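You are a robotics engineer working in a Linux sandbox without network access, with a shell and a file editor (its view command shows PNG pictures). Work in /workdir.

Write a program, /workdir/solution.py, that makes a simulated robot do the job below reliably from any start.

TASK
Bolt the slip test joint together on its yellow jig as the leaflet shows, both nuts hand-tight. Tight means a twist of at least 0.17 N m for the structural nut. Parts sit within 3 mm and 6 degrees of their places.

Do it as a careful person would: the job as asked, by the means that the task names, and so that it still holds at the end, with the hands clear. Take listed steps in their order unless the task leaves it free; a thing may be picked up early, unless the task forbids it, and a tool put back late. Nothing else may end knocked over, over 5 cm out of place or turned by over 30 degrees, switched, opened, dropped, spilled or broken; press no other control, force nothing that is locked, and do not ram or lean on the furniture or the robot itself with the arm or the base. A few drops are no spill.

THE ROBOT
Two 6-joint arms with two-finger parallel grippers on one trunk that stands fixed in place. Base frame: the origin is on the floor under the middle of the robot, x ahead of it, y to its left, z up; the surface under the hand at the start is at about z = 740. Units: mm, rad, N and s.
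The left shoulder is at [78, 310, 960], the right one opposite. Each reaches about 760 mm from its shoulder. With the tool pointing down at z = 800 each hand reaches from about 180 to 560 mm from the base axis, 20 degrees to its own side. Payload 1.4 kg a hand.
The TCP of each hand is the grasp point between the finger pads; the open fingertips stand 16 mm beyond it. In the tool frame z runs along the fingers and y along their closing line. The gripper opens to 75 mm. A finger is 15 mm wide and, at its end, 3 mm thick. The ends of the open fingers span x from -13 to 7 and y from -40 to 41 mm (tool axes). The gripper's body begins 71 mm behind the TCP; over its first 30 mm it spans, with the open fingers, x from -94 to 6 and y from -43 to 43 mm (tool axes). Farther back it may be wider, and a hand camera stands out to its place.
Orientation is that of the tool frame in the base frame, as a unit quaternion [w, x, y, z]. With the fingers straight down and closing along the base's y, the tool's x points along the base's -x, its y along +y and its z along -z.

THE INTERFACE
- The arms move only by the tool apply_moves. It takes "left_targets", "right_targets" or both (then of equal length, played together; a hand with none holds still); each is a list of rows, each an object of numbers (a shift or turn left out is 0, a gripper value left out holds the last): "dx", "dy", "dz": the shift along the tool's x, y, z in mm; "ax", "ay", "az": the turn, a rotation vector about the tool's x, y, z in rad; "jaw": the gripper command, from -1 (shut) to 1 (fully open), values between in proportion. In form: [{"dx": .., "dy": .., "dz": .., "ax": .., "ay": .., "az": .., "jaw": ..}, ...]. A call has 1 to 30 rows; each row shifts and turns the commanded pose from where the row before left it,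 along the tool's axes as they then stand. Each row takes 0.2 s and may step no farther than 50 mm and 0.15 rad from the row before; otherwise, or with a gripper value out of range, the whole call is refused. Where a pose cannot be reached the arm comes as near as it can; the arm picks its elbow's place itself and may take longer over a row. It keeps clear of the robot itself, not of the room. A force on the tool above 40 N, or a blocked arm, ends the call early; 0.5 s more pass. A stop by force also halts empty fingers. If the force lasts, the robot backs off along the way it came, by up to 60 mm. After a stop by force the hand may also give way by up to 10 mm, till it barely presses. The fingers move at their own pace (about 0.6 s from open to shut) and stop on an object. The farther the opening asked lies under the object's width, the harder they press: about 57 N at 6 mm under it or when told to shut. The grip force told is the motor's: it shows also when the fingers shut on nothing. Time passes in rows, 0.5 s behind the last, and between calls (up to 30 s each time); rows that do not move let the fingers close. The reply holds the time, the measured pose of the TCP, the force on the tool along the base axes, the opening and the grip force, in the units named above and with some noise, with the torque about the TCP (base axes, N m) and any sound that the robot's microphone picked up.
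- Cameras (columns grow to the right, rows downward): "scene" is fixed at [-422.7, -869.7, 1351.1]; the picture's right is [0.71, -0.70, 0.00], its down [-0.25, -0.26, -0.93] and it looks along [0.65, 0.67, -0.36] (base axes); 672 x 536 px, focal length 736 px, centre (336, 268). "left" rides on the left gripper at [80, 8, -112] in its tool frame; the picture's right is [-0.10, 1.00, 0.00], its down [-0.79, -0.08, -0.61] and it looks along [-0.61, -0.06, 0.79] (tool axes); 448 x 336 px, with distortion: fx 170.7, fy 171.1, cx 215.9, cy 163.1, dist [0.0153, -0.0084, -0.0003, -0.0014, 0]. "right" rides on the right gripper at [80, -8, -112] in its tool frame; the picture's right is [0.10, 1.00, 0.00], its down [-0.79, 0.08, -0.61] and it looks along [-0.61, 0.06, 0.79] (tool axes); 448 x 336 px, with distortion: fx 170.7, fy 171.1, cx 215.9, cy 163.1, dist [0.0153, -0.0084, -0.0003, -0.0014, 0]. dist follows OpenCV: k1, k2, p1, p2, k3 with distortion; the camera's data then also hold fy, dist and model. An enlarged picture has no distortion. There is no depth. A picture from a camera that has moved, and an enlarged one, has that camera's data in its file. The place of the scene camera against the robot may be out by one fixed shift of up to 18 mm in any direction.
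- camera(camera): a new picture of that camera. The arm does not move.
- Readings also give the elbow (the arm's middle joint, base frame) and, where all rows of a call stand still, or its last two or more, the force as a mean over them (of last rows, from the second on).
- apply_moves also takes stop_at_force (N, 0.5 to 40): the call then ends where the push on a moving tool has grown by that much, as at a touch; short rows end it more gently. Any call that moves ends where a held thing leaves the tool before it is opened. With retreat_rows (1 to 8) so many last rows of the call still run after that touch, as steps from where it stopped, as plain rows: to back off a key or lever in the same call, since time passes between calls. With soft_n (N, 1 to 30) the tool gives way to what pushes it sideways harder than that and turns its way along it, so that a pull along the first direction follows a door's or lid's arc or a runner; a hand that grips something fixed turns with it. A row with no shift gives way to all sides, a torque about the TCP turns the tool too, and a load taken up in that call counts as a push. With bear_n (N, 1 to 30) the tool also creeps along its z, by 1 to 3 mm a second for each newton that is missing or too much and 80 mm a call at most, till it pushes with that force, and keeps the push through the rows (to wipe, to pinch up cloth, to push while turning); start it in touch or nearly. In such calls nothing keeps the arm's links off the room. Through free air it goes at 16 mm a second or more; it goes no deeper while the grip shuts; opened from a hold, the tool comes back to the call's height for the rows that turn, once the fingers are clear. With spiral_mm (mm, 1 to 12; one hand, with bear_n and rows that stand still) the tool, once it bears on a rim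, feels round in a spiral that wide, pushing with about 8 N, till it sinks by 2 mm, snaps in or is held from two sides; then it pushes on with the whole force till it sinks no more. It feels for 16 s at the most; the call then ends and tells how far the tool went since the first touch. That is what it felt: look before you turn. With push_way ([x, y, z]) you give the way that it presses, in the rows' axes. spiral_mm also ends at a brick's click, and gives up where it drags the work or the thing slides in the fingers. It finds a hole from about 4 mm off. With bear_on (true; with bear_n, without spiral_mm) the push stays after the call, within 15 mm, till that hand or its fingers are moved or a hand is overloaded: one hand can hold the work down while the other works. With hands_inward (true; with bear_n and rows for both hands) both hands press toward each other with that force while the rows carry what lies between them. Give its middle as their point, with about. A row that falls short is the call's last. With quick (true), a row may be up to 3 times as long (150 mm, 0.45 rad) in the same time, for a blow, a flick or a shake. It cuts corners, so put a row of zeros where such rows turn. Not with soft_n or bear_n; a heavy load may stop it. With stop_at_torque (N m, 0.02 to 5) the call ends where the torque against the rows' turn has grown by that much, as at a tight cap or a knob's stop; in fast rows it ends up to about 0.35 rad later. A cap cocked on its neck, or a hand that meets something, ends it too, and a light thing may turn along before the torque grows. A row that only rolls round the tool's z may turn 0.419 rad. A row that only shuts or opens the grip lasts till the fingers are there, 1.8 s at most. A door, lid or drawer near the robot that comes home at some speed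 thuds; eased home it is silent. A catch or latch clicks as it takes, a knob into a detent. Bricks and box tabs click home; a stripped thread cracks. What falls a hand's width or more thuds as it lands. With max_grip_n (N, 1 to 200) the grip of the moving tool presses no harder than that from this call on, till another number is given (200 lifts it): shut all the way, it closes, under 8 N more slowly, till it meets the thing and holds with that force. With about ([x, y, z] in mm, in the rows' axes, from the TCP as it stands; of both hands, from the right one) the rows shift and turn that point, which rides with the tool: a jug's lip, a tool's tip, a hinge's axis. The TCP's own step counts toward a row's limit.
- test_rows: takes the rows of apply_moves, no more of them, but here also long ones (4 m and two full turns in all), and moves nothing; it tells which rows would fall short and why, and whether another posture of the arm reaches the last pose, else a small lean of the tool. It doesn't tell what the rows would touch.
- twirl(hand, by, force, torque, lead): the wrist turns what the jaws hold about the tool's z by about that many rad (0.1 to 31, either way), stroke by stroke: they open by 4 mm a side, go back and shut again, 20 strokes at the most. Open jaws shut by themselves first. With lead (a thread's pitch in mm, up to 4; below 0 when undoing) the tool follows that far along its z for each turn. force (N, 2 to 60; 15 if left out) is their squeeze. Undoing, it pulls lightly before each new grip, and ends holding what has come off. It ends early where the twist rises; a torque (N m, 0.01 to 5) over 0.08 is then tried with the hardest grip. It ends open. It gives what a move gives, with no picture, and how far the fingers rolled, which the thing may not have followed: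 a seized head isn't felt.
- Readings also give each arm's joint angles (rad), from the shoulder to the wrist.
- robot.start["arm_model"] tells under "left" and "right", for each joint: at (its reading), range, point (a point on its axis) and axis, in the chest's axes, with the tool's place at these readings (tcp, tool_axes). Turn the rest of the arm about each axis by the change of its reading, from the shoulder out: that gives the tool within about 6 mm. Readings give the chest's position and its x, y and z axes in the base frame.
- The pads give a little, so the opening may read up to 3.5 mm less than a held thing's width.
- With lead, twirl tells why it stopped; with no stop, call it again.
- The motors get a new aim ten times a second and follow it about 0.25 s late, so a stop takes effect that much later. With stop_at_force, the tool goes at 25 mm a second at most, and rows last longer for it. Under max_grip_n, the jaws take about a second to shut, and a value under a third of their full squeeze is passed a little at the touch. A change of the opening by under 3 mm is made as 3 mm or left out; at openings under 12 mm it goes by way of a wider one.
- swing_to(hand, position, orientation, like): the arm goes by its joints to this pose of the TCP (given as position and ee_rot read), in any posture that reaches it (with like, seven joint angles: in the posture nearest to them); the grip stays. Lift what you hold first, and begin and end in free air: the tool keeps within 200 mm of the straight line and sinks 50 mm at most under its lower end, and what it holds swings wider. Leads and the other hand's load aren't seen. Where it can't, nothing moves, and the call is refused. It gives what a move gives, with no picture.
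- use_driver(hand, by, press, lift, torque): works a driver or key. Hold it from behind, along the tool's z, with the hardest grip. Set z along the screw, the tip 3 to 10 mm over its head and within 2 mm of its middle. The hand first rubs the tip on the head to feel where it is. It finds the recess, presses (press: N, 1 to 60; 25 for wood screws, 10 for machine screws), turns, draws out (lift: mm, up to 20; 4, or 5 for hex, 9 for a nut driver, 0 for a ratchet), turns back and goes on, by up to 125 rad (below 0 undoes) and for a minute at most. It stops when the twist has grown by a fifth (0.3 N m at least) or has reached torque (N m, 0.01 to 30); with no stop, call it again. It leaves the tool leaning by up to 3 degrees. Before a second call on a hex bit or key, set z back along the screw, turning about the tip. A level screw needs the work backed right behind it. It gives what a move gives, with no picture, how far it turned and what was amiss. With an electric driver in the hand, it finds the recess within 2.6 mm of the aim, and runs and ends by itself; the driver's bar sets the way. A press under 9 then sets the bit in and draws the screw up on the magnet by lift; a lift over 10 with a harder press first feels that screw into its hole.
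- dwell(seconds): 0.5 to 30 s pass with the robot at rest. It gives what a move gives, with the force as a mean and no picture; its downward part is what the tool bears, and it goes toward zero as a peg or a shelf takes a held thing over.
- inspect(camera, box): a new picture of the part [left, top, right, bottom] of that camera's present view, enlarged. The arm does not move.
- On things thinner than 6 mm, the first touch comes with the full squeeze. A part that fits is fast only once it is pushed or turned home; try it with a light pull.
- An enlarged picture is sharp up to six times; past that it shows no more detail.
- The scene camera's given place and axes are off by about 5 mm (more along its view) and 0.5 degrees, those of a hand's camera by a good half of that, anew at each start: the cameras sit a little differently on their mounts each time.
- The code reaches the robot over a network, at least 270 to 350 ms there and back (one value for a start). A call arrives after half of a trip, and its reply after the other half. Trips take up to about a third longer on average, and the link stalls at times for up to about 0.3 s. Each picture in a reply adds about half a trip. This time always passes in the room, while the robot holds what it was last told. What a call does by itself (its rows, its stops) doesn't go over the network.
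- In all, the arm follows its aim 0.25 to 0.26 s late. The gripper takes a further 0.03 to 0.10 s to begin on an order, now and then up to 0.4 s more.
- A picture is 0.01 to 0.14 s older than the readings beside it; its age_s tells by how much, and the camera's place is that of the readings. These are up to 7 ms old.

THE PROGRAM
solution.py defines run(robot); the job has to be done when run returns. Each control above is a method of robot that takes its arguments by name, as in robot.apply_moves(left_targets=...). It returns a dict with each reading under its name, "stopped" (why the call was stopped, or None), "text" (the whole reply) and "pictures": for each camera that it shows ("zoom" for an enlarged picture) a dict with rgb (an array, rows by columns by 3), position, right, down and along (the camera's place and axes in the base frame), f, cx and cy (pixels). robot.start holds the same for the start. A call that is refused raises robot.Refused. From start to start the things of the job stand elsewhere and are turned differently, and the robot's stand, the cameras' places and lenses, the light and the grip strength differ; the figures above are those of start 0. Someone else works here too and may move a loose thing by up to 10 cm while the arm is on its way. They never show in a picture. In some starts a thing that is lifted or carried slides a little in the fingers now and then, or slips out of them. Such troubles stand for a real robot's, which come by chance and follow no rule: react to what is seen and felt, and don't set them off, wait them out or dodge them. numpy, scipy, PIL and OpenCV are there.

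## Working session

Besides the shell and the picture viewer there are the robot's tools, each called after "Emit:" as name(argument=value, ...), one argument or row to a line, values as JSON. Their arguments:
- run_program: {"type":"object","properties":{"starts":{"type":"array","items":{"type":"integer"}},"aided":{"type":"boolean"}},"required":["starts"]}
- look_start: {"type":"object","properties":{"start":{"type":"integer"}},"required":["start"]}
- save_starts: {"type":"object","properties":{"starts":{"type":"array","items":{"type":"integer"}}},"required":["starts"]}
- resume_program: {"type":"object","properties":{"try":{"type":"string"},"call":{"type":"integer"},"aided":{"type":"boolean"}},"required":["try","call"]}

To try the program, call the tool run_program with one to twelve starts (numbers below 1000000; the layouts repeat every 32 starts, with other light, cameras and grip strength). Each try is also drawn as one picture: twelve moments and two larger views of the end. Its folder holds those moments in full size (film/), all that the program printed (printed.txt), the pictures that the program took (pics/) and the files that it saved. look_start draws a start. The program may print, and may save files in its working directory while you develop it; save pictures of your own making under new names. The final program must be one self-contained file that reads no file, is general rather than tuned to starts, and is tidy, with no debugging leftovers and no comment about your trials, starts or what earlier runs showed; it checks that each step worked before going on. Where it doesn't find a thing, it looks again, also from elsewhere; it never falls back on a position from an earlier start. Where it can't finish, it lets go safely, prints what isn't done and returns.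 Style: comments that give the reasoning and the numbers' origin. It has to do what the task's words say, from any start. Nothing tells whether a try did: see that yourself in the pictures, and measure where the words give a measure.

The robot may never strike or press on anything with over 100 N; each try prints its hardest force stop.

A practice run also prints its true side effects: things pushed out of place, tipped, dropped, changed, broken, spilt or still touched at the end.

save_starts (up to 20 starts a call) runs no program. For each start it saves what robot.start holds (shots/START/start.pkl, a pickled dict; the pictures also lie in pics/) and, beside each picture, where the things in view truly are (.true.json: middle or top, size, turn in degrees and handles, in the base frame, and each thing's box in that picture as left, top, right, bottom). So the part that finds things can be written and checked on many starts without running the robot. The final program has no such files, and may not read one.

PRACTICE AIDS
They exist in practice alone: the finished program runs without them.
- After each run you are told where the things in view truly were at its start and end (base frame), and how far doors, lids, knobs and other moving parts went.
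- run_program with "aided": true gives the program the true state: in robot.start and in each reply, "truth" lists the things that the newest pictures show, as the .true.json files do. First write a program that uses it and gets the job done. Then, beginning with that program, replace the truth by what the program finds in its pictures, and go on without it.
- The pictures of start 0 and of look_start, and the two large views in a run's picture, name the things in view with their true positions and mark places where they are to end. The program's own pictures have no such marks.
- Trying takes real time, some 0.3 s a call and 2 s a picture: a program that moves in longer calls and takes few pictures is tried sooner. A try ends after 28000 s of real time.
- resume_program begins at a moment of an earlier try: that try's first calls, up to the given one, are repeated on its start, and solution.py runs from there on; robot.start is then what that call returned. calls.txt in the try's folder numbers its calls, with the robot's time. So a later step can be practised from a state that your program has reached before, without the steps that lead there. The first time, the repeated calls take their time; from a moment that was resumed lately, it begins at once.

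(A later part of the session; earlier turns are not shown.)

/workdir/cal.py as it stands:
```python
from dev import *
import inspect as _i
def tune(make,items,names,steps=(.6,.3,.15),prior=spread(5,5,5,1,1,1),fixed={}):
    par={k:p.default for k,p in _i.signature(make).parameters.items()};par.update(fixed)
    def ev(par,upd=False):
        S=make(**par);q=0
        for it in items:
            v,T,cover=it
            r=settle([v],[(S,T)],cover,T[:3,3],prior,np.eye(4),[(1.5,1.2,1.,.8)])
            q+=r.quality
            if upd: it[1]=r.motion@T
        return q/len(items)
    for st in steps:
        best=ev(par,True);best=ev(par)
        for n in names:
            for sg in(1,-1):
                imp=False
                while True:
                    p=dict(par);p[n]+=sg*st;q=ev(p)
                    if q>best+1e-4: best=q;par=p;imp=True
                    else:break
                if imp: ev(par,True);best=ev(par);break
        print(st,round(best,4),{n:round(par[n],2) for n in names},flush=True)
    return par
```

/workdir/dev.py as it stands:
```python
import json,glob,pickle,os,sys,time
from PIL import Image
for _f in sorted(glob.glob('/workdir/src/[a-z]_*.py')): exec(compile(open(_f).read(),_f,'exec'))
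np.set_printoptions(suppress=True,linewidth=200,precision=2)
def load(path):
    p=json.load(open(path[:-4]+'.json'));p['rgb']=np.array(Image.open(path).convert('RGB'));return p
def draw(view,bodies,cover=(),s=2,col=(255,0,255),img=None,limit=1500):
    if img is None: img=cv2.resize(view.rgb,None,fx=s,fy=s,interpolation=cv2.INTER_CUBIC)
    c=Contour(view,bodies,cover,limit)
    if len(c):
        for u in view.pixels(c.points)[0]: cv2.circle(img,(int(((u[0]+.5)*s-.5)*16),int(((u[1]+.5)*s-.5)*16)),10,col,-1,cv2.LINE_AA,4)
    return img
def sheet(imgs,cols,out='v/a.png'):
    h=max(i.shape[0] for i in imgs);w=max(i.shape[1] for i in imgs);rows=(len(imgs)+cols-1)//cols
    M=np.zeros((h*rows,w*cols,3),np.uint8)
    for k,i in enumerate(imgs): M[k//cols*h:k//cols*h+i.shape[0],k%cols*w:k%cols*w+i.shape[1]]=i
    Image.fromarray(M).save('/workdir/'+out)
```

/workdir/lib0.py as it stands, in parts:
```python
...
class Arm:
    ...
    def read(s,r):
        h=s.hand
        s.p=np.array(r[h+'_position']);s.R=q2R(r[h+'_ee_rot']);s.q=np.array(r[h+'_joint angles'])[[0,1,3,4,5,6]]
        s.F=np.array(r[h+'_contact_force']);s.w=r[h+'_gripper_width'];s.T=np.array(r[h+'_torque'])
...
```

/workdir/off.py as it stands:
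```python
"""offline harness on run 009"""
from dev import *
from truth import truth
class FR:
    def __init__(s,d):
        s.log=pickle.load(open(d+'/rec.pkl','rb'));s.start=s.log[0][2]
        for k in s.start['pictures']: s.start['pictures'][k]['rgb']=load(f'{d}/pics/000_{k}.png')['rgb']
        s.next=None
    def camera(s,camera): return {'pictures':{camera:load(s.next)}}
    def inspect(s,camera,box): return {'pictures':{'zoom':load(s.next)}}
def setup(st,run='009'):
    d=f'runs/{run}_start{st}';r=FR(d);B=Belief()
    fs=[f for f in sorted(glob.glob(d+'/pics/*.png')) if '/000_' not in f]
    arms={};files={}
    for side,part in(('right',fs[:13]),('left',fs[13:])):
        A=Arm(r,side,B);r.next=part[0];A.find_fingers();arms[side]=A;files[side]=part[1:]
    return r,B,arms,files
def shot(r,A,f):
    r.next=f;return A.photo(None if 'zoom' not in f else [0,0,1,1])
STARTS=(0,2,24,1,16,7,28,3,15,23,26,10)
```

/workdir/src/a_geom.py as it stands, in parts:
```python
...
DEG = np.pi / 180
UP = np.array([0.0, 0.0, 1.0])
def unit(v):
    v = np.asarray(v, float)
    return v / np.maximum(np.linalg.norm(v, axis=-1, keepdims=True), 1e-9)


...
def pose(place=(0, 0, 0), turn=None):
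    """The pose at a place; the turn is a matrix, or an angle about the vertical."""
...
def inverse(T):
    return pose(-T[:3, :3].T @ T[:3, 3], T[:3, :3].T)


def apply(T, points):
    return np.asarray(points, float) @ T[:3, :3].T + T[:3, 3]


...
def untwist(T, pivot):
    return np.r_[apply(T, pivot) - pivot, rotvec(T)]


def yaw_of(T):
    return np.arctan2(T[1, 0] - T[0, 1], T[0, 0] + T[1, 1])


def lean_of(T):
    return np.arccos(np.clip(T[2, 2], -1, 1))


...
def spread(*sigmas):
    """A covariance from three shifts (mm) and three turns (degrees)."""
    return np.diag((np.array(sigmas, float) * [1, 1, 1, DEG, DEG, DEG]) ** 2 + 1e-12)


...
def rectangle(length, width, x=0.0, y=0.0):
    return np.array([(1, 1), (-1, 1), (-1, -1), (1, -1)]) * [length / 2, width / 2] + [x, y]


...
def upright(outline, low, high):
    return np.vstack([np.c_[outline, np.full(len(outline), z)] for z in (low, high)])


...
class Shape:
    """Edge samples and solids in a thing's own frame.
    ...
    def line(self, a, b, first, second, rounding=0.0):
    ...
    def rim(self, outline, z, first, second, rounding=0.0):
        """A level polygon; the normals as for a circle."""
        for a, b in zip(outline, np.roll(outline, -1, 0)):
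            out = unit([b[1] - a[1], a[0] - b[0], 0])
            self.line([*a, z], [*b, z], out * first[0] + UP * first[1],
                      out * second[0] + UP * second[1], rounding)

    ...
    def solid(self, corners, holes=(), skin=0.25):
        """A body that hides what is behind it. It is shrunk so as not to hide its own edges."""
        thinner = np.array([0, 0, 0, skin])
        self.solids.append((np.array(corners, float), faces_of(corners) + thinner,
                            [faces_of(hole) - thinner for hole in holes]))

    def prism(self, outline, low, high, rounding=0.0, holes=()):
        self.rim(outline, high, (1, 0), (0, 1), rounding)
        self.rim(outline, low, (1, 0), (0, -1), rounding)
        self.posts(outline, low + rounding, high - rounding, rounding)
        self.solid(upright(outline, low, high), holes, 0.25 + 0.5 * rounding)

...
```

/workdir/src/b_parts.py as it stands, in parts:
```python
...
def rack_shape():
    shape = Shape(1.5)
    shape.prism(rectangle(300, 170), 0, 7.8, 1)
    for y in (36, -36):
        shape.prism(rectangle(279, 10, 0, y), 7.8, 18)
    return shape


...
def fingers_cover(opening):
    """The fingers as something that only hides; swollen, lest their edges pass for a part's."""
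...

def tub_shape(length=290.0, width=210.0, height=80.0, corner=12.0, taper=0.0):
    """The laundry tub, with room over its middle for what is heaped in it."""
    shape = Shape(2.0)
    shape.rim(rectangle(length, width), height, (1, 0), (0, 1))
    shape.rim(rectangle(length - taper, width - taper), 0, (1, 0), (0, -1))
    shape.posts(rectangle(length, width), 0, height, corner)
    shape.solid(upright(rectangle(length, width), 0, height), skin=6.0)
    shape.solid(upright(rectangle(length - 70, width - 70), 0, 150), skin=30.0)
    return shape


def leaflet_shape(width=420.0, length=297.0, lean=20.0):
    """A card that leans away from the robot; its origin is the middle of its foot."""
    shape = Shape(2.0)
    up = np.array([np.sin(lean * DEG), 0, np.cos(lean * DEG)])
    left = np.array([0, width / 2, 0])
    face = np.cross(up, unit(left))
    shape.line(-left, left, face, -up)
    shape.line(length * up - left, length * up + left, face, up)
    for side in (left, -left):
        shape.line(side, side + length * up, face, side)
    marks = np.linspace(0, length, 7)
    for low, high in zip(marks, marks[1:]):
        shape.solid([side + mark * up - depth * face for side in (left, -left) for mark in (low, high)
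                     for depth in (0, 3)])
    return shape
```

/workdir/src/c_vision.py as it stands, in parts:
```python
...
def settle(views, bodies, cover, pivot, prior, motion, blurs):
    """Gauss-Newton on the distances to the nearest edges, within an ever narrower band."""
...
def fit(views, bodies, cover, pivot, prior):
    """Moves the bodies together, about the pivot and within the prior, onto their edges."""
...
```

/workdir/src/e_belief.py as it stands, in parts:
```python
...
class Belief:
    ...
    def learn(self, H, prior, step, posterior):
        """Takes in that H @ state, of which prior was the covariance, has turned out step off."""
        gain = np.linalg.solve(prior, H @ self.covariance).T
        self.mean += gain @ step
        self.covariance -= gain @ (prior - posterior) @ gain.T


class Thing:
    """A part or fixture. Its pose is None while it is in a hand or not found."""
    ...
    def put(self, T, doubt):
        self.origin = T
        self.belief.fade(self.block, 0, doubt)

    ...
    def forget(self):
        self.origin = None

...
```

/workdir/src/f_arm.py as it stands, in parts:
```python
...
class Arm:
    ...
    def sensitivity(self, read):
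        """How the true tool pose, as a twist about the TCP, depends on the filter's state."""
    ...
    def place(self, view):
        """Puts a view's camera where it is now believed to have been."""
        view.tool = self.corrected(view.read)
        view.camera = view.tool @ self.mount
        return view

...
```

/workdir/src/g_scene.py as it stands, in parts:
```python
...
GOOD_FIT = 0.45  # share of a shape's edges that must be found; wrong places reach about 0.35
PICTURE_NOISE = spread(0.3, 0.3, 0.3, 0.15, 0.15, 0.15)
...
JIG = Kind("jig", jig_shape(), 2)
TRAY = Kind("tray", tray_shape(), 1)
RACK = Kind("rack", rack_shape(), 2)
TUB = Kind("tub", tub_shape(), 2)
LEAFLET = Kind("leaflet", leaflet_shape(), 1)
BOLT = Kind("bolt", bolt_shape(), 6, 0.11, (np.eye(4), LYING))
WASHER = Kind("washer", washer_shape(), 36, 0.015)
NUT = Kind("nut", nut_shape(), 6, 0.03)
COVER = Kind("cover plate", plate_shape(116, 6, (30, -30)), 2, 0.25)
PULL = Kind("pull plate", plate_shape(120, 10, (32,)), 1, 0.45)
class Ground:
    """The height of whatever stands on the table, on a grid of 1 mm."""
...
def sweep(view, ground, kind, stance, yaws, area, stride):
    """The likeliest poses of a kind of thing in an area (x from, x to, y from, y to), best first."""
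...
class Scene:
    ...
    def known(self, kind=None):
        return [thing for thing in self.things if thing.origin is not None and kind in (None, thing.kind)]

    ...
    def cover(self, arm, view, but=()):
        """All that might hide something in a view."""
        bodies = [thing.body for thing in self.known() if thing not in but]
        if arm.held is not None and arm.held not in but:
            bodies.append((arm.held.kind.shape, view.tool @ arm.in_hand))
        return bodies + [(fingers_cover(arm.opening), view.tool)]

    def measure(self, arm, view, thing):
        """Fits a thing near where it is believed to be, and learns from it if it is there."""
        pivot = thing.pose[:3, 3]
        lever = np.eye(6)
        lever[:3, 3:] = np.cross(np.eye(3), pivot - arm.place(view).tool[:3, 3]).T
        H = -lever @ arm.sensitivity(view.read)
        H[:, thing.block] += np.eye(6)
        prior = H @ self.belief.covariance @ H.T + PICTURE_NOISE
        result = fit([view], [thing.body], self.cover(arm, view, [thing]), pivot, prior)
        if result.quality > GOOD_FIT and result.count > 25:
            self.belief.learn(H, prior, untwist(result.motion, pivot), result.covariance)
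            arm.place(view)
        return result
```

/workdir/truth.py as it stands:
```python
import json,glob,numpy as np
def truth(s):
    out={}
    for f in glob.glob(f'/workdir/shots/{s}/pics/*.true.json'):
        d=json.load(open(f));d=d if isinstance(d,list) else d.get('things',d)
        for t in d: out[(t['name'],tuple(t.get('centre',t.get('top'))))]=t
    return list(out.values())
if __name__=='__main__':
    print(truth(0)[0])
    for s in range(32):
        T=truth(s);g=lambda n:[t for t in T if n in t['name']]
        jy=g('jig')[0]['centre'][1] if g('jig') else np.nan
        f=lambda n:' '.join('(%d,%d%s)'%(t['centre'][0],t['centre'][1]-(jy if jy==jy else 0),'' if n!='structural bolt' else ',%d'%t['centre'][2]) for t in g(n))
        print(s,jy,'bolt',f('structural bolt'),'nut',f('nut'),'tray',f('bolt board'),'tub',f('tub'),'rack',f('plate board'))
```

```bash
cd /workdir && cat > t20.py <<'E'
from off import *
st=int(sys.argv[1]);r,B,arms,files=setup(st);S=Scene(B);TR=truth(st)
FIX={JIG:(np.arange(-30,31,5),7,0.5),TRAY:(np.arange(-25,26,5),7,0),RACK:(np.arange(-25,26,5),7,0),TUB:(np.arange(-20,21,10),10,0),LEAFLET:(np.arange(-20,21,10),10,0)}
things={k:Thing(B,k) for k in FIX};S.things=list(things.values())
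out=[]
for side,kinds in(('right',(JIG,TRAY,TUB,LEAFLET)),('left',(JIG,RACK,LEAFLET))):
    A=arms[side]
    for k in range(4):
        v=shot(r,A,files[side][3*k]);line=f'{st} {side[0]}{k}'
        for kind in kinds:
            th=things[kind];t=time.time()
            if th.origin is None:
                if kind is LEAFLET and k<2: continue
                c=sweep(A.place(v),Ground([]),kind,np.eye(4),FIX[kind][0]*DEG,(360,810,-720,720),FIX[kind][1])
                line+=f' |{kind.name} sweep'+str([(round(float(s),2),*T[:2,3].round().astype(int).tolist()) for s,T in c[:2]])
                if not c: continue
                th.put(c[0][1],spread(12,12,.3,.05,.05,5));res=S.measure(A,v,th)
                if res.quality<=GOOD_FIT: th.forget()
            else: res=S.measure(A,v,th)
            line+=f' |{kind.name} q{res.quality:.2f} n{res.count}'
        print(line)
        out.append(draw(v,[t.body for t in S.known()],s=1))
for k,th in things.items():
    if th.origin is not None: print(k.name,th.pose[:3,3].round(1),round(yaw_of(th.pose)/DEG,1))
print([(t['name'],t['centre'],t.get('yaw')) for t in TR if any(n in t['name'] for n in('jig','board','tub'))])
sheet(out,3)
E
python t20.py 16
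```

```text
16 r0 |jig sweep[(0.45, 550, -10), (0.23, 544, -66)] |jig q0.71 n367 |tray sweep[(0.47, 550, -266), (0.35, 718, 668)] |tray q0.74 n313 |tub sweep[(0.35, 765, -85), (0.34, 605, -505)] |tub q0.57 n116
16 r1 |jig q0.68 n393 |tray q0.68 n251 |tub q0.34 n97
16 r2 |jig q0.68 n567 |tray q0.77 n191 |tub q0.30 n160 |leaflet sweep[(0.27, 735, 5), (0.22, 735, -155)] |leaflet q0.40 n122
16 r3 |jig q0.67 n620 |tray q0.68 n196 |tub q0.31 n130 |leaflet sweep[(0.34, 735, 5), (0.28, 735, -95)] |leaflet q0.55 n100
16 l0 |jig q0.71 n364 |rack sweep[(0.22, 558, 268), (0.21, 620, 268)] |rack q0.48 n471 |leaflet q0.85 n29
16 l1 |jig q0.64 n396 |rack q0.42 n444 |leaflet q0.48 n85
16 l2 |jig q0.73 n503 |rack q0.43 n427 |leaflet q0.58 n110
16 l3 |jig q0.74 n584 |rack q0.33 n473 |leaflet q0.72 n57
jig [543.2   3.7 740.4] 0.5
tray [ 554.9 -251.5  739.9] 0.6
rack [542.5 279.  739.9] 0.3
tub [754.5 -69.6 740. ] 2.0
leaflet [726.6  27.7 739.8] 3.3
[('plate board', [551.0, 276.0, 749.0], -90.0), ('slip joint jig', [550.0, 0.0, 762.0], -90.0), ('laundry tub', [605.0, -488.0, 780.0], -90.0)]
```

View /workdir/v/a.png

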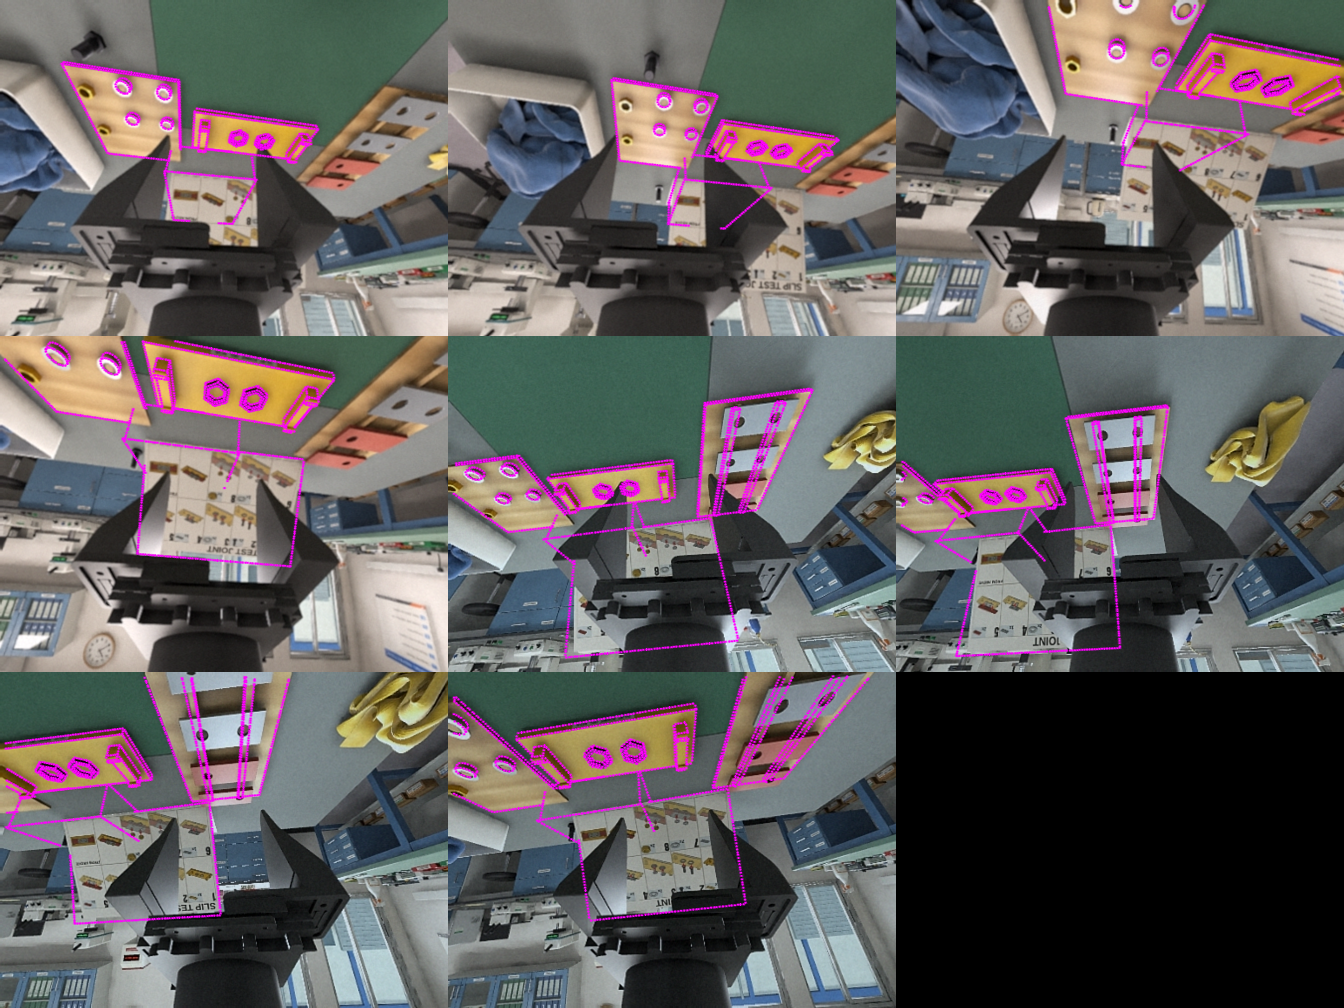

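```bash
cd /workdir && python - <<'E'
p='/workdir/src/b_parts.py';s=open(p).read()
a=s.index('def tub_shape');b=s.index('def leaflet_shape')
s=s[:a]+'''def tub_shape(length=290.0, width=210.0, height=80.0, corner=20.0, wall=3.0, taper=6.0, foot=0.0):
    """The laundry tub, with room over its middle for what is heaped in it."""
    shape = Shape(2.0)
    for inset, z, second in ((0, height, (0, 1)), (wall, height, (0, 1)), (taper, foot, (0, -1))):
        for out, half, other in (((1, 0), length / 2, width / 2), ((0, 1), width / 2, length / 2)):
            for out in (np.r_[out, 0], -np.r_[out, 0]):
                middle, along = out * (half - inset) + UP * z, np.cross(UP, out) * (other - corner)
                shape.line(middle - along, middle + along, out, UP * second[1])
    shape.solid(upright(rectangle(length, width), 0, height), skin=12.0)
    shape.solid(upright(rectangle(length - 70, width - 70), 0, 150), skin=30.0)
    return shape


'''+s[b:]
s=s.replace('''        shape.prism(rectangle(279, 10, 0, y), 7.8, 18)
''','''        shape.solid(upright(rectangle(279, 10, 0, y), 7.8, 18))
''')
open(p,'w').write(s)
E
cat > t21.py <<'E'
from off import *
import cal
JY={0:-50,2:-50,24:-100,1:50,16:0,7:0,28:50,3:-100,15:-50,23:100,26:0,10:0}
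tub=[];leaf=[]
for st in STARTS[:8]:
    r,B,arms,files=setup(st);S=Scene(B);jy=JY[st]
    J=Thing(B,JIG);J.put(pose([550,jy,740]),spread(.5,.5,.3,.05,.05,.1));T=Thing(B,TRAY);L=Thing(B,LEAFLET);U=Thing(B,TUB);S.things=[J,T]
    A=arms['right'];vs=[]
    for k in range(4):
        v=shot(r,A,files['right'][3*k]);vs.append(v)
        if k==0:
            c=sweep(v,Ground([]),JIG,np.eye(4),np.arange(-15,16,5)*DEG,(460,640,jy-90,jy+90),7);J.put(c[0][1],spread(12,12,.3,.05,.05,5));S.measure(A,v,J)
            c=sweep(v,Ground([]),TRAY,np.eye(4),np.arange(-15,16,5)*DEG,(460,640,jy-345,jy-165),7);T.put(c[0][1],spread(12,12,.3,.05,.05,5))
        S.measure(A,v,J);S.measure(A,v,T)
    for k,v in enumerate(vs):
        A.place(v);cov=[(fingers_cover(75),v.tool)]
        if k in(1,2): 
            P=J.pose@pose([55,-488,0]);tub.append([v,P,cov])
        if k==3:
            c=sweep(v,Ground([]),LEAFLET,np.eye(4),np.arange(-20,21,5)*DEG,(630,810,-200,200),8);P=c[0][1];res=fit([v],[(LEAFLET.shape,P)],cov,P[:3,3],spread(10,10,.3,.1,.1,4));P=res.motion@P
            leaf.append([v,P,cov]);print(st,'leaflet',round(c[0][0],2),round(res.quality,2),(inverse(J.pose)@P)[:3,3].round(),round(yaw_of(inverse(J.pose)@P)/DEG,1))
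par=cal.tune(tub_shape,tub,['length','width','height','wall','taper'],(2.,1.),spread(2,2,.5,.1,.1,.5));print(par)
sheet([draw(v,[(tub_shape(**par),P)],c,s=2)[:400,:500] for v,P,c in tub[:6]],3)
print(cal.tune(leaflet_shape,leaf,['width','length','lean'],(2.,1.),spread(3,3,.5,.1,.1,1)))
E
python t21.py
```

```text
0 leaflet 0.24 0.54 [173.  34.  -0.] -1.3
2 leaflet 0.26 0.4 [176. 206.  -0.] -1.6
24 leaflet 0.29 0.53 [181.  67.  -0.] 0.2
1 leaflet 0.25 0.4 [181.  88.  -0.] -3.5
16 leaflet 0.35 0.62 [177.  22.  -0.] 1.7
7 leaflet 0.22 0.48 [176.  61.  -0.] 0.3
28 leaflet 0.3 0.58 [174.   0.  -0.] -0.0
3 leaflet 0.21 0.51 [173. -29.  -0.] -1.0
2.0 0.6757 {'length': 290.0, 'width': 212.0, 'height': 82.0, 'wall': 5.0, 'taper': 6.0}
1.0 0.7084 {'length': 294.0, 'width': 211.0, 'height': 82.0, 'wall': 5.0, 'taper': 6.0}
{'length': 294.0, 'width': 211.0, 'height': 82.0, 'corner': 20.0, 'wall': 5.0, 'taper': 6.0, 'foot': 0.0}
2.0 0.4874 {'width': 416.0, 'length': 297.0, 'lean': 20.0}
1.0 0.4886 {'width': 416.0, 'length': 297.0, 'lean': 20.0}
{'width': 416.0, 'length': 297.0, 'lean': 20.0}
```

View /workdir/v/a.png

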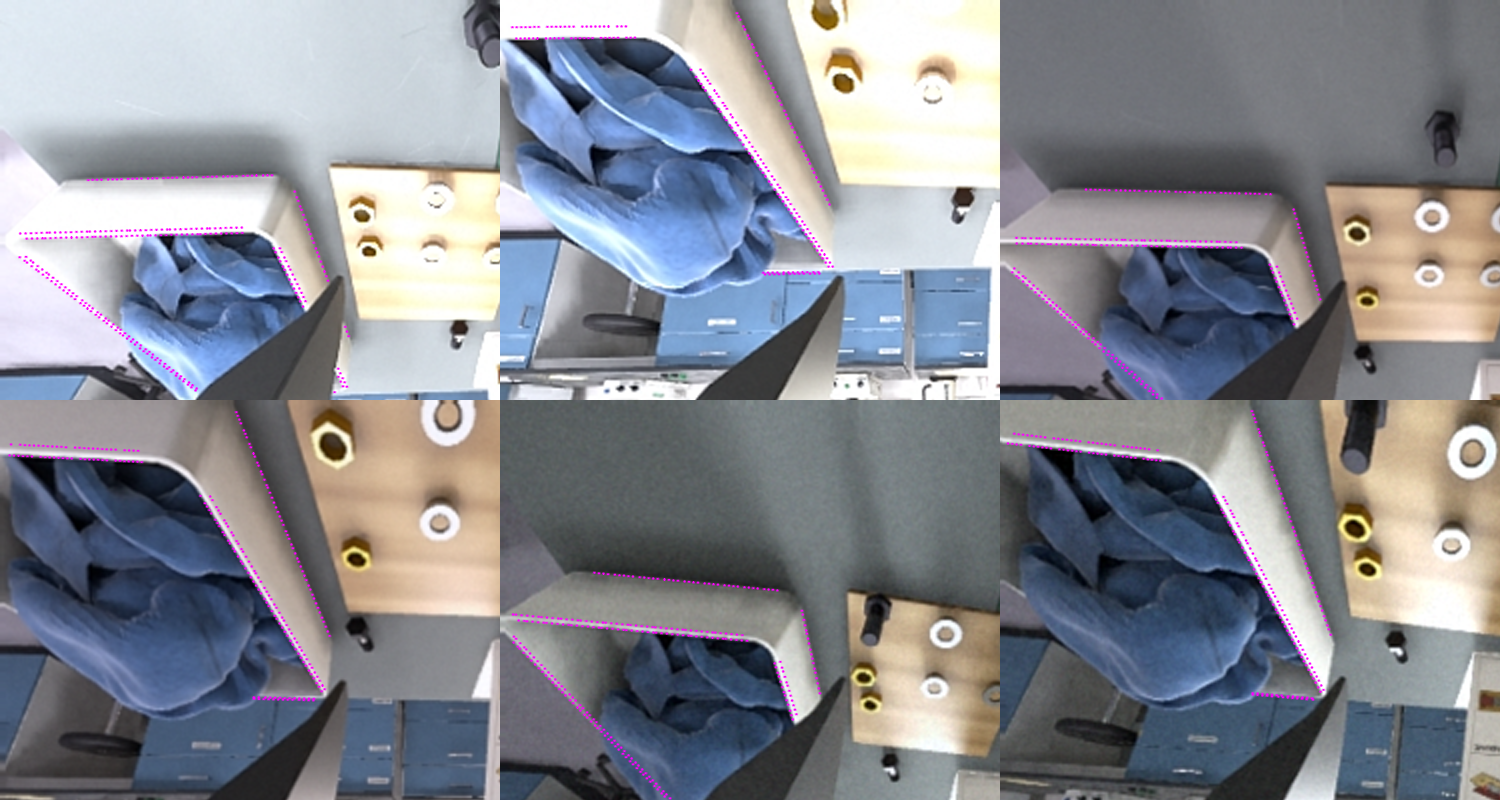

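```bash
cd /workdir && python - <<'E'
s=open('t21.py').read()
s=s[:s.index('par=cal.tune')]+'''
sheet([draw(v,[(LEAFLET.shape,P)],c,s=2)[150:550,200:800] for v,P,c in leaf[:6]],3)
'''
open('t22.py','w').write(s.replace('STARTS[:8]','STARTS[:6]'))
E
python t22.py >/dev/null
```

```text
(no output)
```

View /workdir/v/a.png

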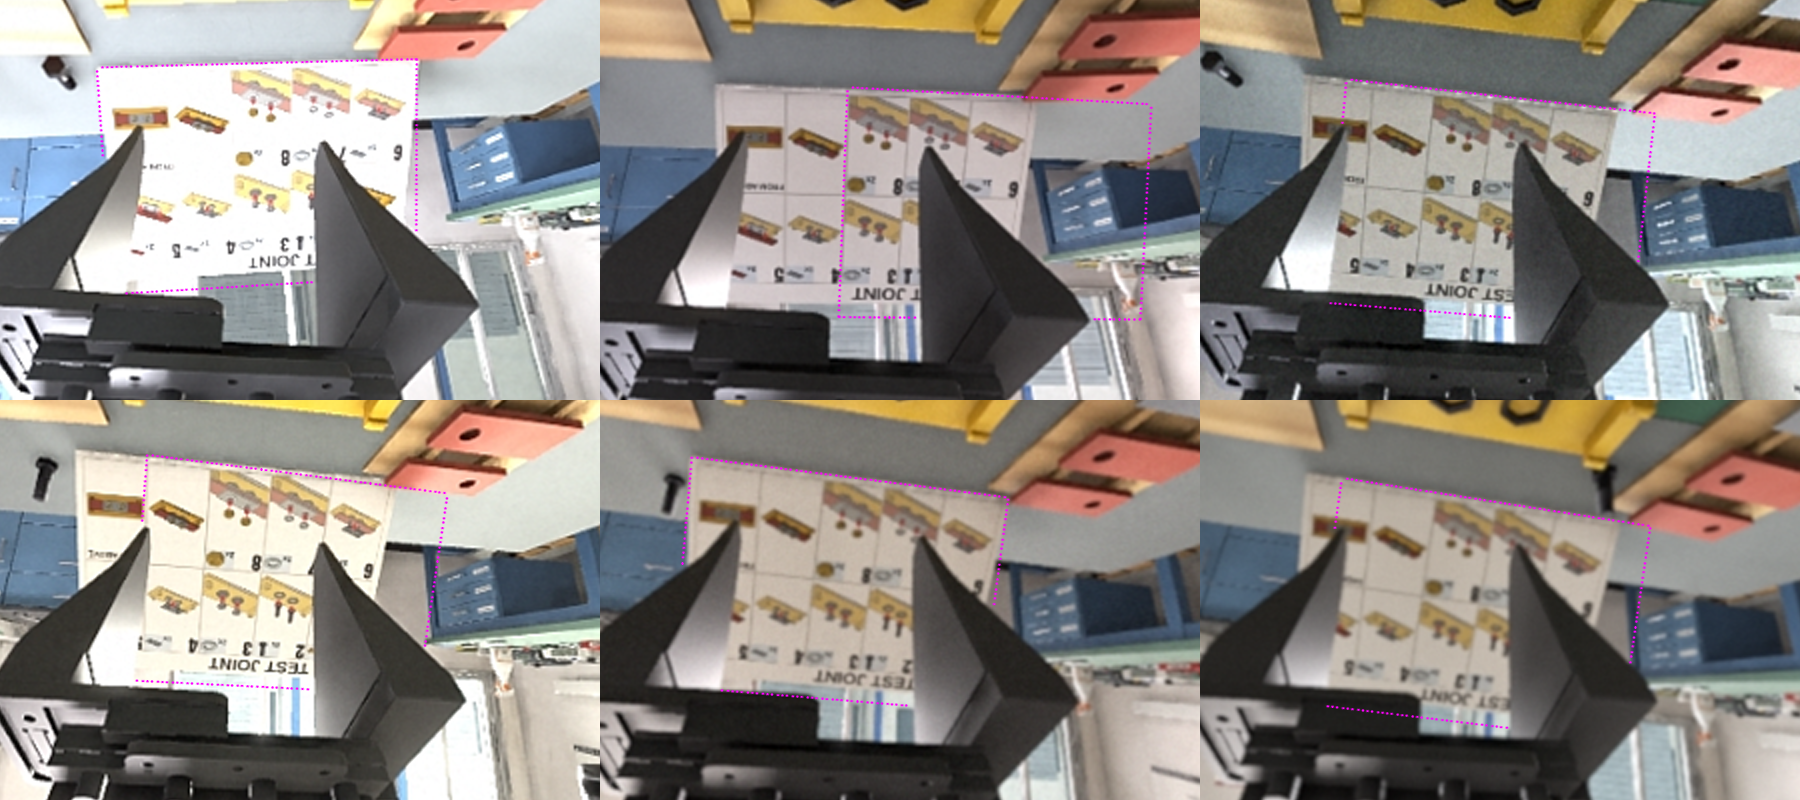

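```bash
cd /workdir && cat > t22.py <<'E'
from off import *
import cal
JY={0:-50,2:-50,24:-100,1:50,16:0,7:0,28:50,3:-100,15:-50,23:100,26:0,10:0}
leaf=[]
for st in STARTS:
    r,B,arms,files=setup(st);S=Scene(B);jy=JY[st]
    J=Thing(B,JIG);S.things=[J]
    A=arms['right'];vs=[]
    for k in range(4):
        v=shot(r,A,files['right'][3*k]);vs.append(v)
        if k==0:
            c=sweep(v,Ground([]),JIG,np.eye(4),np.arange(-15,16,5)*DEG,(460,640,jy-90,jy+90),7);J.put(c[0][1],spread(12,12,.3,.05,.05,5))
        S.measure(A,v,J)
    v=vs[3];A.place(v);cov=[(fingers_cover(75),v.tool)];P=J.pose@pose([176,20,0])
    res=fit([v],[(LEAFLET.shape,P)],cov,P[:3,3],spread(5,12,.3,.1,.1,1.5));P=res.motion@P
    leaf.append([v,P,cov,J.pose]);print(st,'leaflet',round(res.quality,2),(inverse(J.pose)@P)[:3,3].round(),round(yaw_of(inverse(J.pose)@P)/DEG,1))
pickle.dump(leaf,open('/tmp/leaf.pkl','wb'))
for lean in (20,25,30,35):
  for L in (270,285,300,315):
    sh=leaflet_shape(416,L,lean);print(lean,L,np.mean([settle([v],[(sh,P)],c,P[:3,3],spread(3,3,.5,.1,.1,1),np.eye(4),[(2,1.5,1.2,1.,.8)]).quality for v,P,c,_ in leaf]).round(2),end=' | ')
  print()
E
python t22.py
```

```text
0 leaflet 0.55 [173.  35.  -0.] -1.3
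2 leaflet 0.56 [175.  38.  -0.] 0.3
24 leaflet 0.57 [181.  14.  -0.] -0.1
1 leaflet 0.5 [173.   1.  -0.] -0.1
16 leaflet 0.61 [177.  22.  -0.] 1.5
7 leaflet 0.54 [176.  18.  -0.] 0.1
28 leaflet 0.59 [173.   1.   0.] -0.2
3 leaflet 0.41 [173.  50.  -0.] -0.7
15 leaflet 0.62 [183. -14.  -0.] -0.2
23 leaflet 0.5 [180.  -0.   0.] 1.2
26 leaflet 0.59 [183. -14.   0.] -0.4
10 leaflet 0.55 [182. -21.  -0.] 0.1
20 270 0.56 | 20 285 0.54 | 20 300 0.54 | 20 315 0.55 | 
25 270 0.63 | 25 285 0.66 | 25 300 0.57 | 25 315 0.59 | 
30 270 0.57 | 30 285 0.54 | 30 300 0.61 | 30 315 0.53 | 
35 270 0.54 | 35 285 0.55 | 35 300 0.53 | 35 315 0.6 | 
```

```bash
cd /workdir && python - <<'E'
from dev import *
import cal
leaf=[l[:3] for l in pickle.load(open('/tmp/leaf.pkl','rb'))]
print(cal.tune(leaflet_shape,leaf,['width','length','lean'],(2.,1.),spread(3,3,.5,.1,.1,1),dict(lean=25.,length=280.,width=414.)))
p='/workdir/src/b_parts.py';s=open(p).read()
a=s.index('def tub_shape')
s=s[:a]+'''def tub_shape():
    """A laundry tub by its foot and inner rim, with room over its middle for what is heaped in it."""
    shape = Shape(2.0)
    shape.rim(rectangle(280, 200), 0, (1, 0), (0, -1))
    shape.rim(rectangle(284, 202), 81, (1, 0), (0, 1))
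    shape.solid(upright(rectangle(290, 210), 0, 81), skin=12.0)
    shape.solid(upright(rectangle(240, 140), 0, 150), skin=30.0)
    return shape


def leaflet_shape():
    """A card that leans away from the robot; its origin is the middle of its foot."""
    shape = Shape(2.0)
    up, left = np.array([np.sin(25 * DEG), 0, np.cos(25 * DEG)]), np.array([0, 207.0, 0])
    face = np.cross(up, unit(left))
    shape.line(-left, left, face, -up)
    for side in (left, -left):
        shape.line(side, side + 280 * up, face, side)
    for low in range(0, 280, 40):
        shape.solid([side + mark * up - depth * face
                     for side in (left, -left) for mark in (low, low + 40) for depth in (0, 3)])
    return shape
'''
open(p,'w').write(s)

p='/workdir/src/g_scene.py';s=open(p).read()
a=s.index('    def measure(')
s=s[:a]+'''    def compare(self, arm, view, thing):
        """Fits a thing near where it is believed to be."""
        pivot = thing.pose[:3, 3]
        lever = np.eye(6)
        lever[:3, 3:] = np.cross(np.eye(3), pivot - arm.place(view).tool[:3, 3]).T
        H = -lever @ arm.sensitivity(view.read)
        H[:, thing.block] += np.eye(6)
        prior = H @ self.belief.covariance @ H.T + PICTURE_NOISE
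        result = fit([view], [thing.body], self.cover(arm, view, [thing]), pivot, prior)
        result.lesson = (H, prior, untwist(result.motion, pivot), result.covariance)
        return result

    def measure(self, arm, view, thing):
        """Learns from a view where a thing is. Tells whether it is there, or None if too little of it shows."""
        result = self.compare(arm, view, thing)
        if result.count < 25:
            return None
        if result.quality > GOOD_FIT:
            self.belief.learn(*result.lesson)
            arm.place(view)
        return result.quality > GOOD_FIT

    def crowded(self, kind, T):
        """Whether a thing at this pose would stand in one that is known."""
        middle = apply(T, kind.middle)
        for other in self.known():
            if (other.kind.mass > 0) == (kind.mass > 0):
                local = apply(inverse(other.pose), middle)
                margin = np.ptp(kind.corners, axis=0)[:2].min() / 4
                low, high = other.kind.corners.min(0) - margin, other.kind.corners.max(0) + margin
                if ((low < local) & (local < high)).all():
                    return True
        return False

    def candidates(self, arm, view, thing, area, yaws):
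        """Poses at which something like this thing shows in a view, with the quality of each."""
        kind, ground = thing.kind, Ground([other.body for other in self.known() if not other.kind.mass])
        stride = float(np.clip(kind.radius / 14, 2.5, 7))
        found = []
        for stance in kind.stances:
            period = 2 * np.pi / (kind.alike if stance[2, 2] > 0.5 else 1)
            turns = yaws if yaws is not None else np.arange(0, period - 0.01, 2.2 * stride / kind.radius)
            for score, T in sweep(arm.place(view), ground, kind, stance, turns, area, stride):
                if not self.crowded(kind, T):
                    thing.put(T, spread(2 * stride, 2 * stride, 0.7, 0.3, 0.3, 2 * stride / kind.radius / DEG))
                    result = self.compare(arm, view, thing)
                    found.append((result.quality, result.motion @ T, score, result.count))
        thing.forget()
        return sorted(found, key=lambda item: -item[0])
'''
open(p,'w').write(s)
E
cat > t23.py <<'E'
from off import *
NAME={BOLT:'structural bolt',NUT:'nut',WASHER:'washer',COVER:'cover',PULL:'pull'}
JY={0:-50,2:-50,24:-100,1:50,16:0,7:0,28:50,3:-100,15:-50,23:100,26:0,10:0}
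rows=[]
for st in map(int,sys.argv[1:]):
    r,B,arms,files=setup(st);S=Scene(B);TR=truth(st)
    things={k:Thing(B,k) for k in (JIG,TRAY,RACK,LEAFLET,TUB,BOLT,NUT,WASHER,COVER,PULL)};S.things=list(things.values())
    for side,kinds,parts in(('right',(JIG,TRAY,LEAFLET,TUB),(BOLT,NUT,WASHER)),('left',(JIG,RACK,LEAFLET),(COVER,PULL))):
        A=arms[side]
        for k in range(4):
            v=shot(r,A,files[side][3*k]);line=f'{st} {side[0]}{k}'
            for kind in kinds:
                th=things[kind]
                if th.origin is None:
                    area={JIG:(460,640,-180,180),TRAY:(460,640,-440,-80),RACK:(460,640,90,450),LEAFLET:(640,820,-135,135),TUB:(510,690,-630,-360)}[kind]
                    if (kind is LEAFLET and k<3) or (kind is TUB and k<1): continue
                    c=S.candidates(A,v,th,area,np.arange(-20,21,5)*DEG)
                    line+=f' |{kind.name}'+str([(round(float(q),2),round(float(s),2),n,*(T[:2,3]-[550,JY[st]]).round().astype(int).tolist()) for q,T,s,n in c[:3]])
                    if c and c[0][0]>GOOD_FIT: th.put(c[0][1],spread(12,12,.3,.05,.05,5));S.measure(A,v,th)
                else: line+=f' |{kind.name} {S.compare(A,v,th).quality:.2f}';S.measure(A,v,th)
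            print(line,flush=True)
            if k==0: continue
            to_true=pose([550,JY[st],740])@inverse(things[JIG].pose)
            for tile in(1,2):
                v=shot(r,A,files[side][3*k+tile])
                for th in S.known(): S.measure(A,v,th)
                for kind in parts:
                    t=time.time()
                    yaws=None if kind.radius<40 else (np.r_[np.arange(-20,21,8),np.arange(160,201,8)] if kind is PULL else np.arange(-20,21,8))*DEG
                    for q,T,s,n in S.candidates(A,v,things[kind],(300,840,-540,270) if side=='right' else (360,720,90,450),yaws):
                        p=apply(to_true@T,kind.middle);d=min([np.linalg.norm(p[:2]-t_['centre'][:2]) for t_ in TR if NAME[kind] in t_['name']]+[99])
                        rows.append((st,side,k,tile,kind.name,q,s,n,d,*p,lean_of(T)/DEG,yaw_of(T)/DEG,time.time()-t))
    pickle.dump([r_ for r_ in rows if r_[0]==st],open(f'/tmp/cand{st}.pkl','wb'))
E
(OMP_NUM_THREADS=1 timeout 560 python t23.py 0 2 24 > /tmp/o1 2>&1 &  OMP_NUM_THREADS=1 timeout 560 python t23.py 1 16 7 > /tmp/o2 2>&1; wait); cat /tmp/o1 /tmp/o2 | cut -c1-260
```

```text
2.0 0.6764 {'width': 418.0, 'length': 284.0, 'lean': 25.0}
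1.0 0.687 {'width': 419.0, 'length': 285.0, 'lean': 26.0}
{'width': 419.0, 'length': 285.0, 'lean': 26.0}
0 r0 |jig[(0.77, 0.47, 408, -6, -12)] |tray[(0.73, 0.32, 280, 35, -261)]
0 r1 |jig 0.76 |tray 0.68 |tub[(0.51, 0.26, 202, 43, -491)]
0 r2 |jig 0.69 |tray 0.71 |tub 0.74
0 r3 |jig 0.53 |tray 0.59 |leaflet[(0.67, 0.35, 121, 165, 12), (0.43, 0.23, 94, 239, 66)] |tub 0.21
0 l0 |jig 0.74 |rack[(0.67, 0.32, 199, -2, 232), (0.25, 0.18, 259, -6, 395)] |leaflet 0.41
0 l1 |jig 0.48 |rack 0.62 |leaflet 0.21
0 l2 |jig 0.70 |rack 0.59 |leaflet 0.36
0 l3 |jig 0.72 |rack 0.53 |leaflet 0.57
2 r0 |jig[(0.75, 0.51, 410, 5, 5)] |tray[(0.67, 0.34, 276, 30, -251)]
2 r1 |jig 0.73 |tray 0.69 |tub[(0.73, 0.33, 179, 68, -483)]
2 r2 |jig 0.71 |tray 0.75 |tub 0.40
2 r3 |jig 0.71 |tray 0.74 |leaflet[(0.77, 0.39, 102, 183, 54)] |tub 0.52
2 l0 |jig 0.72 |rack[(0.69, 0.31, 199, -8, 256), (0.29, 0.17, 272, -37, 426)] |leaflet 0.59
2 l1 |jig 0.69 |rack 0.67 |leaflet 0.50
2 l2 |jig 0.68 |rack 0.80 |leaflet 0.55
2 l3 |jig 0.70 |rack 0.67 |leaflet 0.67
24 r0 |jig[(0.72, 0.46, 362, 2, 12)] |tray[(0.62, 0.41, 295, 25, -241)]
24 r1 |jig 0.71 |tray 0.63 |tub[(0.82, 0.3, 181, 44, -480)]
24 r2 |jig 0.69 |tray 0.62 |tub 0.94
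24 r3 |jig 0.68 |tray 0.66 |leaflet[(0.57, 0.36, 129, 183, 104)] |tub 0.76
24 l0 |jig 0.68 |rack[(0.67, 0.51, 192, 2, 283), (0.46, 0.18, 201, -7, 270), (0.3, 0.19, 235, -22, 546)] |leaflet 0.43
24 l1 |jig 0.66 |rack 0.66 |leaflet 0.41
24 l2 |jig 0.67 |rack 0.78 |leaflet 0.43
24 l3 |jig 0.68 |rack 0.59 |leaflet 0.50
1 r0 |jig[(0.76, 0.2, 412, -10, -5), (0.76, 0.4, 412, -9, -5), (0.31, 0.22, 443, -23, -223)] |tray[(0.75, 0.37, 300, -4, -258), (0.33, 0.16, 282, 74, -474)]
1 r1 |jig 0.71 |tray 0.80 |tub[(0.84, 0.36, 193, 49, -485)]
1 r2 |jig 0.73 |tray 0.79 |tub 0.85
1 r3 |jig 0.75 |tray 0.74 |leaflet[(0.67, 0.36, 112, 174, -5)] |tub 0.63
1 l0 |jig 0.67 |rack[(0.58, 0.19, 200, -64, 242), (0.4, 0.28, 297, -35, 241), (0.31, 0.2, 212, -4, 402)] |leaflet 0.59
1 l1 |jig 0.63 |rack 0.40 |leaflet 0.46
1 l2 |jig 0.66 |rack 0.78 |leaflet 0.45
1 l3 |jig 0.68 |rack 0.68 |leaflet 0.48
16 r0 |jig[(0.71, 0.52, 366, 2, -7)] |tray[(0.73, 0.42, 313, 0, -263)]
16 r1 |jig 0.69 |tray 0.69 |tub[(0.82, 0.28, 187, 43, -490)]
16 r2 |jig 0.69 |tray 0.77 |tub 0.93
16 r3 |jig 0.67 |tray 0.69 |leaflet[(0.8, 0.39, 107, 173, 12)] |tub 0.75
16 l0 |jig 0.71 |rack[(0.73, 0.46, 238, 4, 271), (0.63, 0.19, 244, -3, 272), (0.25, 0.23, 236, 6, 440)] |leaflet 0.76
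16 l1 |jig 0.70 |rack 0.68 |leaflet 0.57
16 l2 |jig 0.72 |rack 0.84 |leaflet 0.68
16 l3 |jig 0.75 |rack 0.62 |leaflet 0.78
7 r0 |jig[(0.66, 0.34, 386, 4, 11)] |tray[(0.68, 0.36, 291, 12, -247)]
7 r1 |jig 0.65 |tray 0.59 |tub[(0.68, 0.28, 192, 33, -461), (0.43, 0.2, 144, 35, -581)]
7 r2 |jig 0.66 |tray 0.48 |tub 0.28
7 r3 |jig 0.65 |tray 0.62 |leaflet[(0.73, 0.4, 95, 192, 11)] |tub 0.44
7 l0 |jig 0.76 |rack[(0.6, 0.34, 237, 4, 292)] |leaflet 0.68
7 l1 |jig 0.33 |rack 0.57 |leaflet 0.39
7 l2 |jig 0.71 |rack 0.40 |leaflet 0.57
7 l3 |jig 0.43 |rack 0.49 |leaflet 0.39
```

```bash
cd /workdir && cat > t24.py <<'E'
import pickle,glob,numpy as np
rows=[r for f in sorted(glob.glob('/tmp/cand*.pkl')) for r in pickle.load(open(f,'rb'))]
for kind in('bolt','nut','washer','cover plate','pull plate'):
    R=[r for r in rows if r[4]==kind];g=[r for r in R if r[8]<10];b=[r for r in R if r[8]>=10]
    print(kind,'time',np.mean([r[-1] for r in R]).round(1),'true',len(g),'q',np.percentile([r[5] for r in g],[0,10,30,50,90]).round(2),'score',np.percentile([r[6] for r in g],[0,10,50]).round(2),'d',np.percentile([r[8] for r in g],[50,90]).round(1))
    b.sort(key=lambda r:-r[5]);print('  false',len(b))
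    for r in b[:9]: print('     ',r[0],r[1][0],r[2],r[3],'q%.2f s%.2f n%d d%.0f'%r[5:9],'(%.0f %.0f %.0f) lean %.0f yaw %.0f'%r[9:14])
E
python t24.py
```

```text
bolt time 7.9 true 20 q [0.2  0.53 0.68 0.74 0.79] score [0.16 0.19 0.35] d [3.2 6.1]
  false 500
      24 r 1 2 q0.83 s0.37 n16 d99 (532 30 743) lean 95 yaw -99
      7 r 1 1 q0.81 s0.35 n13 d99 (607 -334 751) lean 95 yaw 67
      7 r 3 2 q0.77 s0.27 n24 d99 (610 -19 735) lean 95 yaw 171
      16 r 2 2 q0.76 s0.56 n33 d99 (552 97 766) lean 95 yaw 95
      1 r 2 1 q0.76 s0.59 n87 d19 (740 -213 783) lean 0 yaw 21
      16 r 2 1 q0.76 s0.32 n41 d11 (782 -226 773) lean 0 yaw 3
      2 r 1 1 q0.74 s0.18 n15 d99 (592 -378 774) lean 0 yaw 54
      2 r 1 2 q0.73 s0.49 n15 d99 (573 102 749) lean 95 yaw -88
      2 r 1 1 q0.72 s0.23 n39 d99 (581 -376 775) lean 0 yaw -1
nut time 1.1 true 42 q [0.66 0.69 0.71 0.74 0.82] score [0.15 0.17 0.43] d [2.4 4.3]
  false 230
      2 r 2 2 q0.82 s0.25 n18 d99 (613 -133 738) lean 0 yaw 33
      24 r 2 2 q0.76 s0.25 n18 d99 (608 -188 743) lean 0 yaw 31
      24 r 3 2 q0.73 s0.22 n21 d99 (613 28 739) lean 0 yaw 28
      7 r 3 2 q0.73 s0.22 n20 d99 (631 140 725) lean 0 yaw 27
      2 r 2 2 q0.71 s0.22 n31 d99 (586 -151 762) lean 0 yaw 32
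      16 r 1 2 q0.68 s0.18 n28 d99 (513 122 748) lean 0 yaw -25
      7 r 3 2 q0.67 s0.23 n22 d99 (633 141 725) lean 0 yaw 28
      24 r 3 2 q0.67 s0.22 n33 d99 (587 13 762) lean 0 yaw 27
      24 r 1 2 q0.67 s0.26 n21 d99 (515 31 738) lean 0 yaw -0
washer time 0.8 true 69 q [0.56 0.7  0.77 0.79 0.86] score [0.17 0.28 0.48] d [1.8 7.6]
  false 185
      2 r 3 1 q0.91 s0.25 n13 d99 (609 -406 727) lean 0 yaw 0
      16 r 1 2 q0.87 s0.17 n13 d99 (517 128 744) lean 0 yaw -0
      24 r 1 2 q0.87 s0.22 n23 d10 (559 -348 748) lean 0 yaw -0
      7 r 1 2 q0.81 s0.28 n36 d16 (556 -180 739) lean 0 yaw 11
      2 r 1 1 q0.79 s0.17 n20 d91 (595 -377 748) lean 0 yaw 0
      16 r 3 1 q0.71 s0.31 n77 d11 (547 -263 751) lean 0 yaw -12
      24 r 1 1 q0.71 s0.20 n18 d11 (559 -349 748) lean 0 yaw 0
      7 r 2 2 q0.69 s0.55 n108 d10 (550 -181 748) lean 0 yaw -0
      24 r 3 1 q0.69 s0.29 n58 d11 (564 -285 748) lean 0 yaw 0
cover plate time 1.9 true 62 q [0.63 0.71 0.82 0.84 0.89] score [0.15 0.17 0.26] d [2.9 5.4]
  false 144
      24 l 2 1 q0.69 s0.24 n125 d89 (602 176 754) lean 0 yaw -0
      2 l 2 1 q0.68 s0.21 n146 d78 (585 206 766) lean 0 yaw 8
      2 l 2 1 q0.68 s0.38 n146 d78 (585 206 766) lean 0 yaw 8
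      2 l 2 2 q0.66 s0.42 n136 d99 (665 221 764) lean 0 yaw 8
      16 l 2 1 q0.65 s0.26 n120 d85 (596 271 760) lean 0 yaw 0
      2 l 2 2 q0.65 s0.22 n137 d99 (665 221 764) lean 0 yaw 8
      16 l 2 2 q0.65 s0.25 n145 d99 (677 276 761) lean 0 yaw -0
      16 l 2 2 q0.65 s0.27 n145 d99 (677 275 761) lean 0 yaw -0
      16 l 2 2 q0.65 s0.44 n145 d99 (677 275 761) lean 0 yaw -0
pull plate time 1.9 true 56 q [0.37 0.72 0.81 0.86 0.91] score [0.18 0.21 0.32] d [3.5 6.4]
  false 147
      1 l 2 2 q0.90 s0.31 n66 d12 (687 289 756) lean 0 yaw 178
      1 l 2 1 q0.88 s0.59 n111 d13 (687 285 756) lean 0 yaw -2
      1 l 2 1 q0.87 s0.45 n110 d12 (687 285 756) lean 0 yaw -2
      0 l 1 1 q0.85 s0.34 n73 d10 (577 189 782) lean 0 yaw 3
      7 l 1 2 q0.81 s0.44 n210 d99 (427 291 741) lean 0 yaw -6
      1 l 3 2 q0.79 s0.46 n227 d11 (685 294 757) lean 1 yaw -1
      24 l 1 2 q0.77 s0.26 n139 d99 (436 175 755) lean 0 yaw 179
      7 l 1 2 q0.76 s0.43 n174 d81 (507 285 740) lean 0 yaw -6
      16 l 1 2 q0.74 s0.19 n141 d99 (432 273 759) lean 0 yaw 180
```

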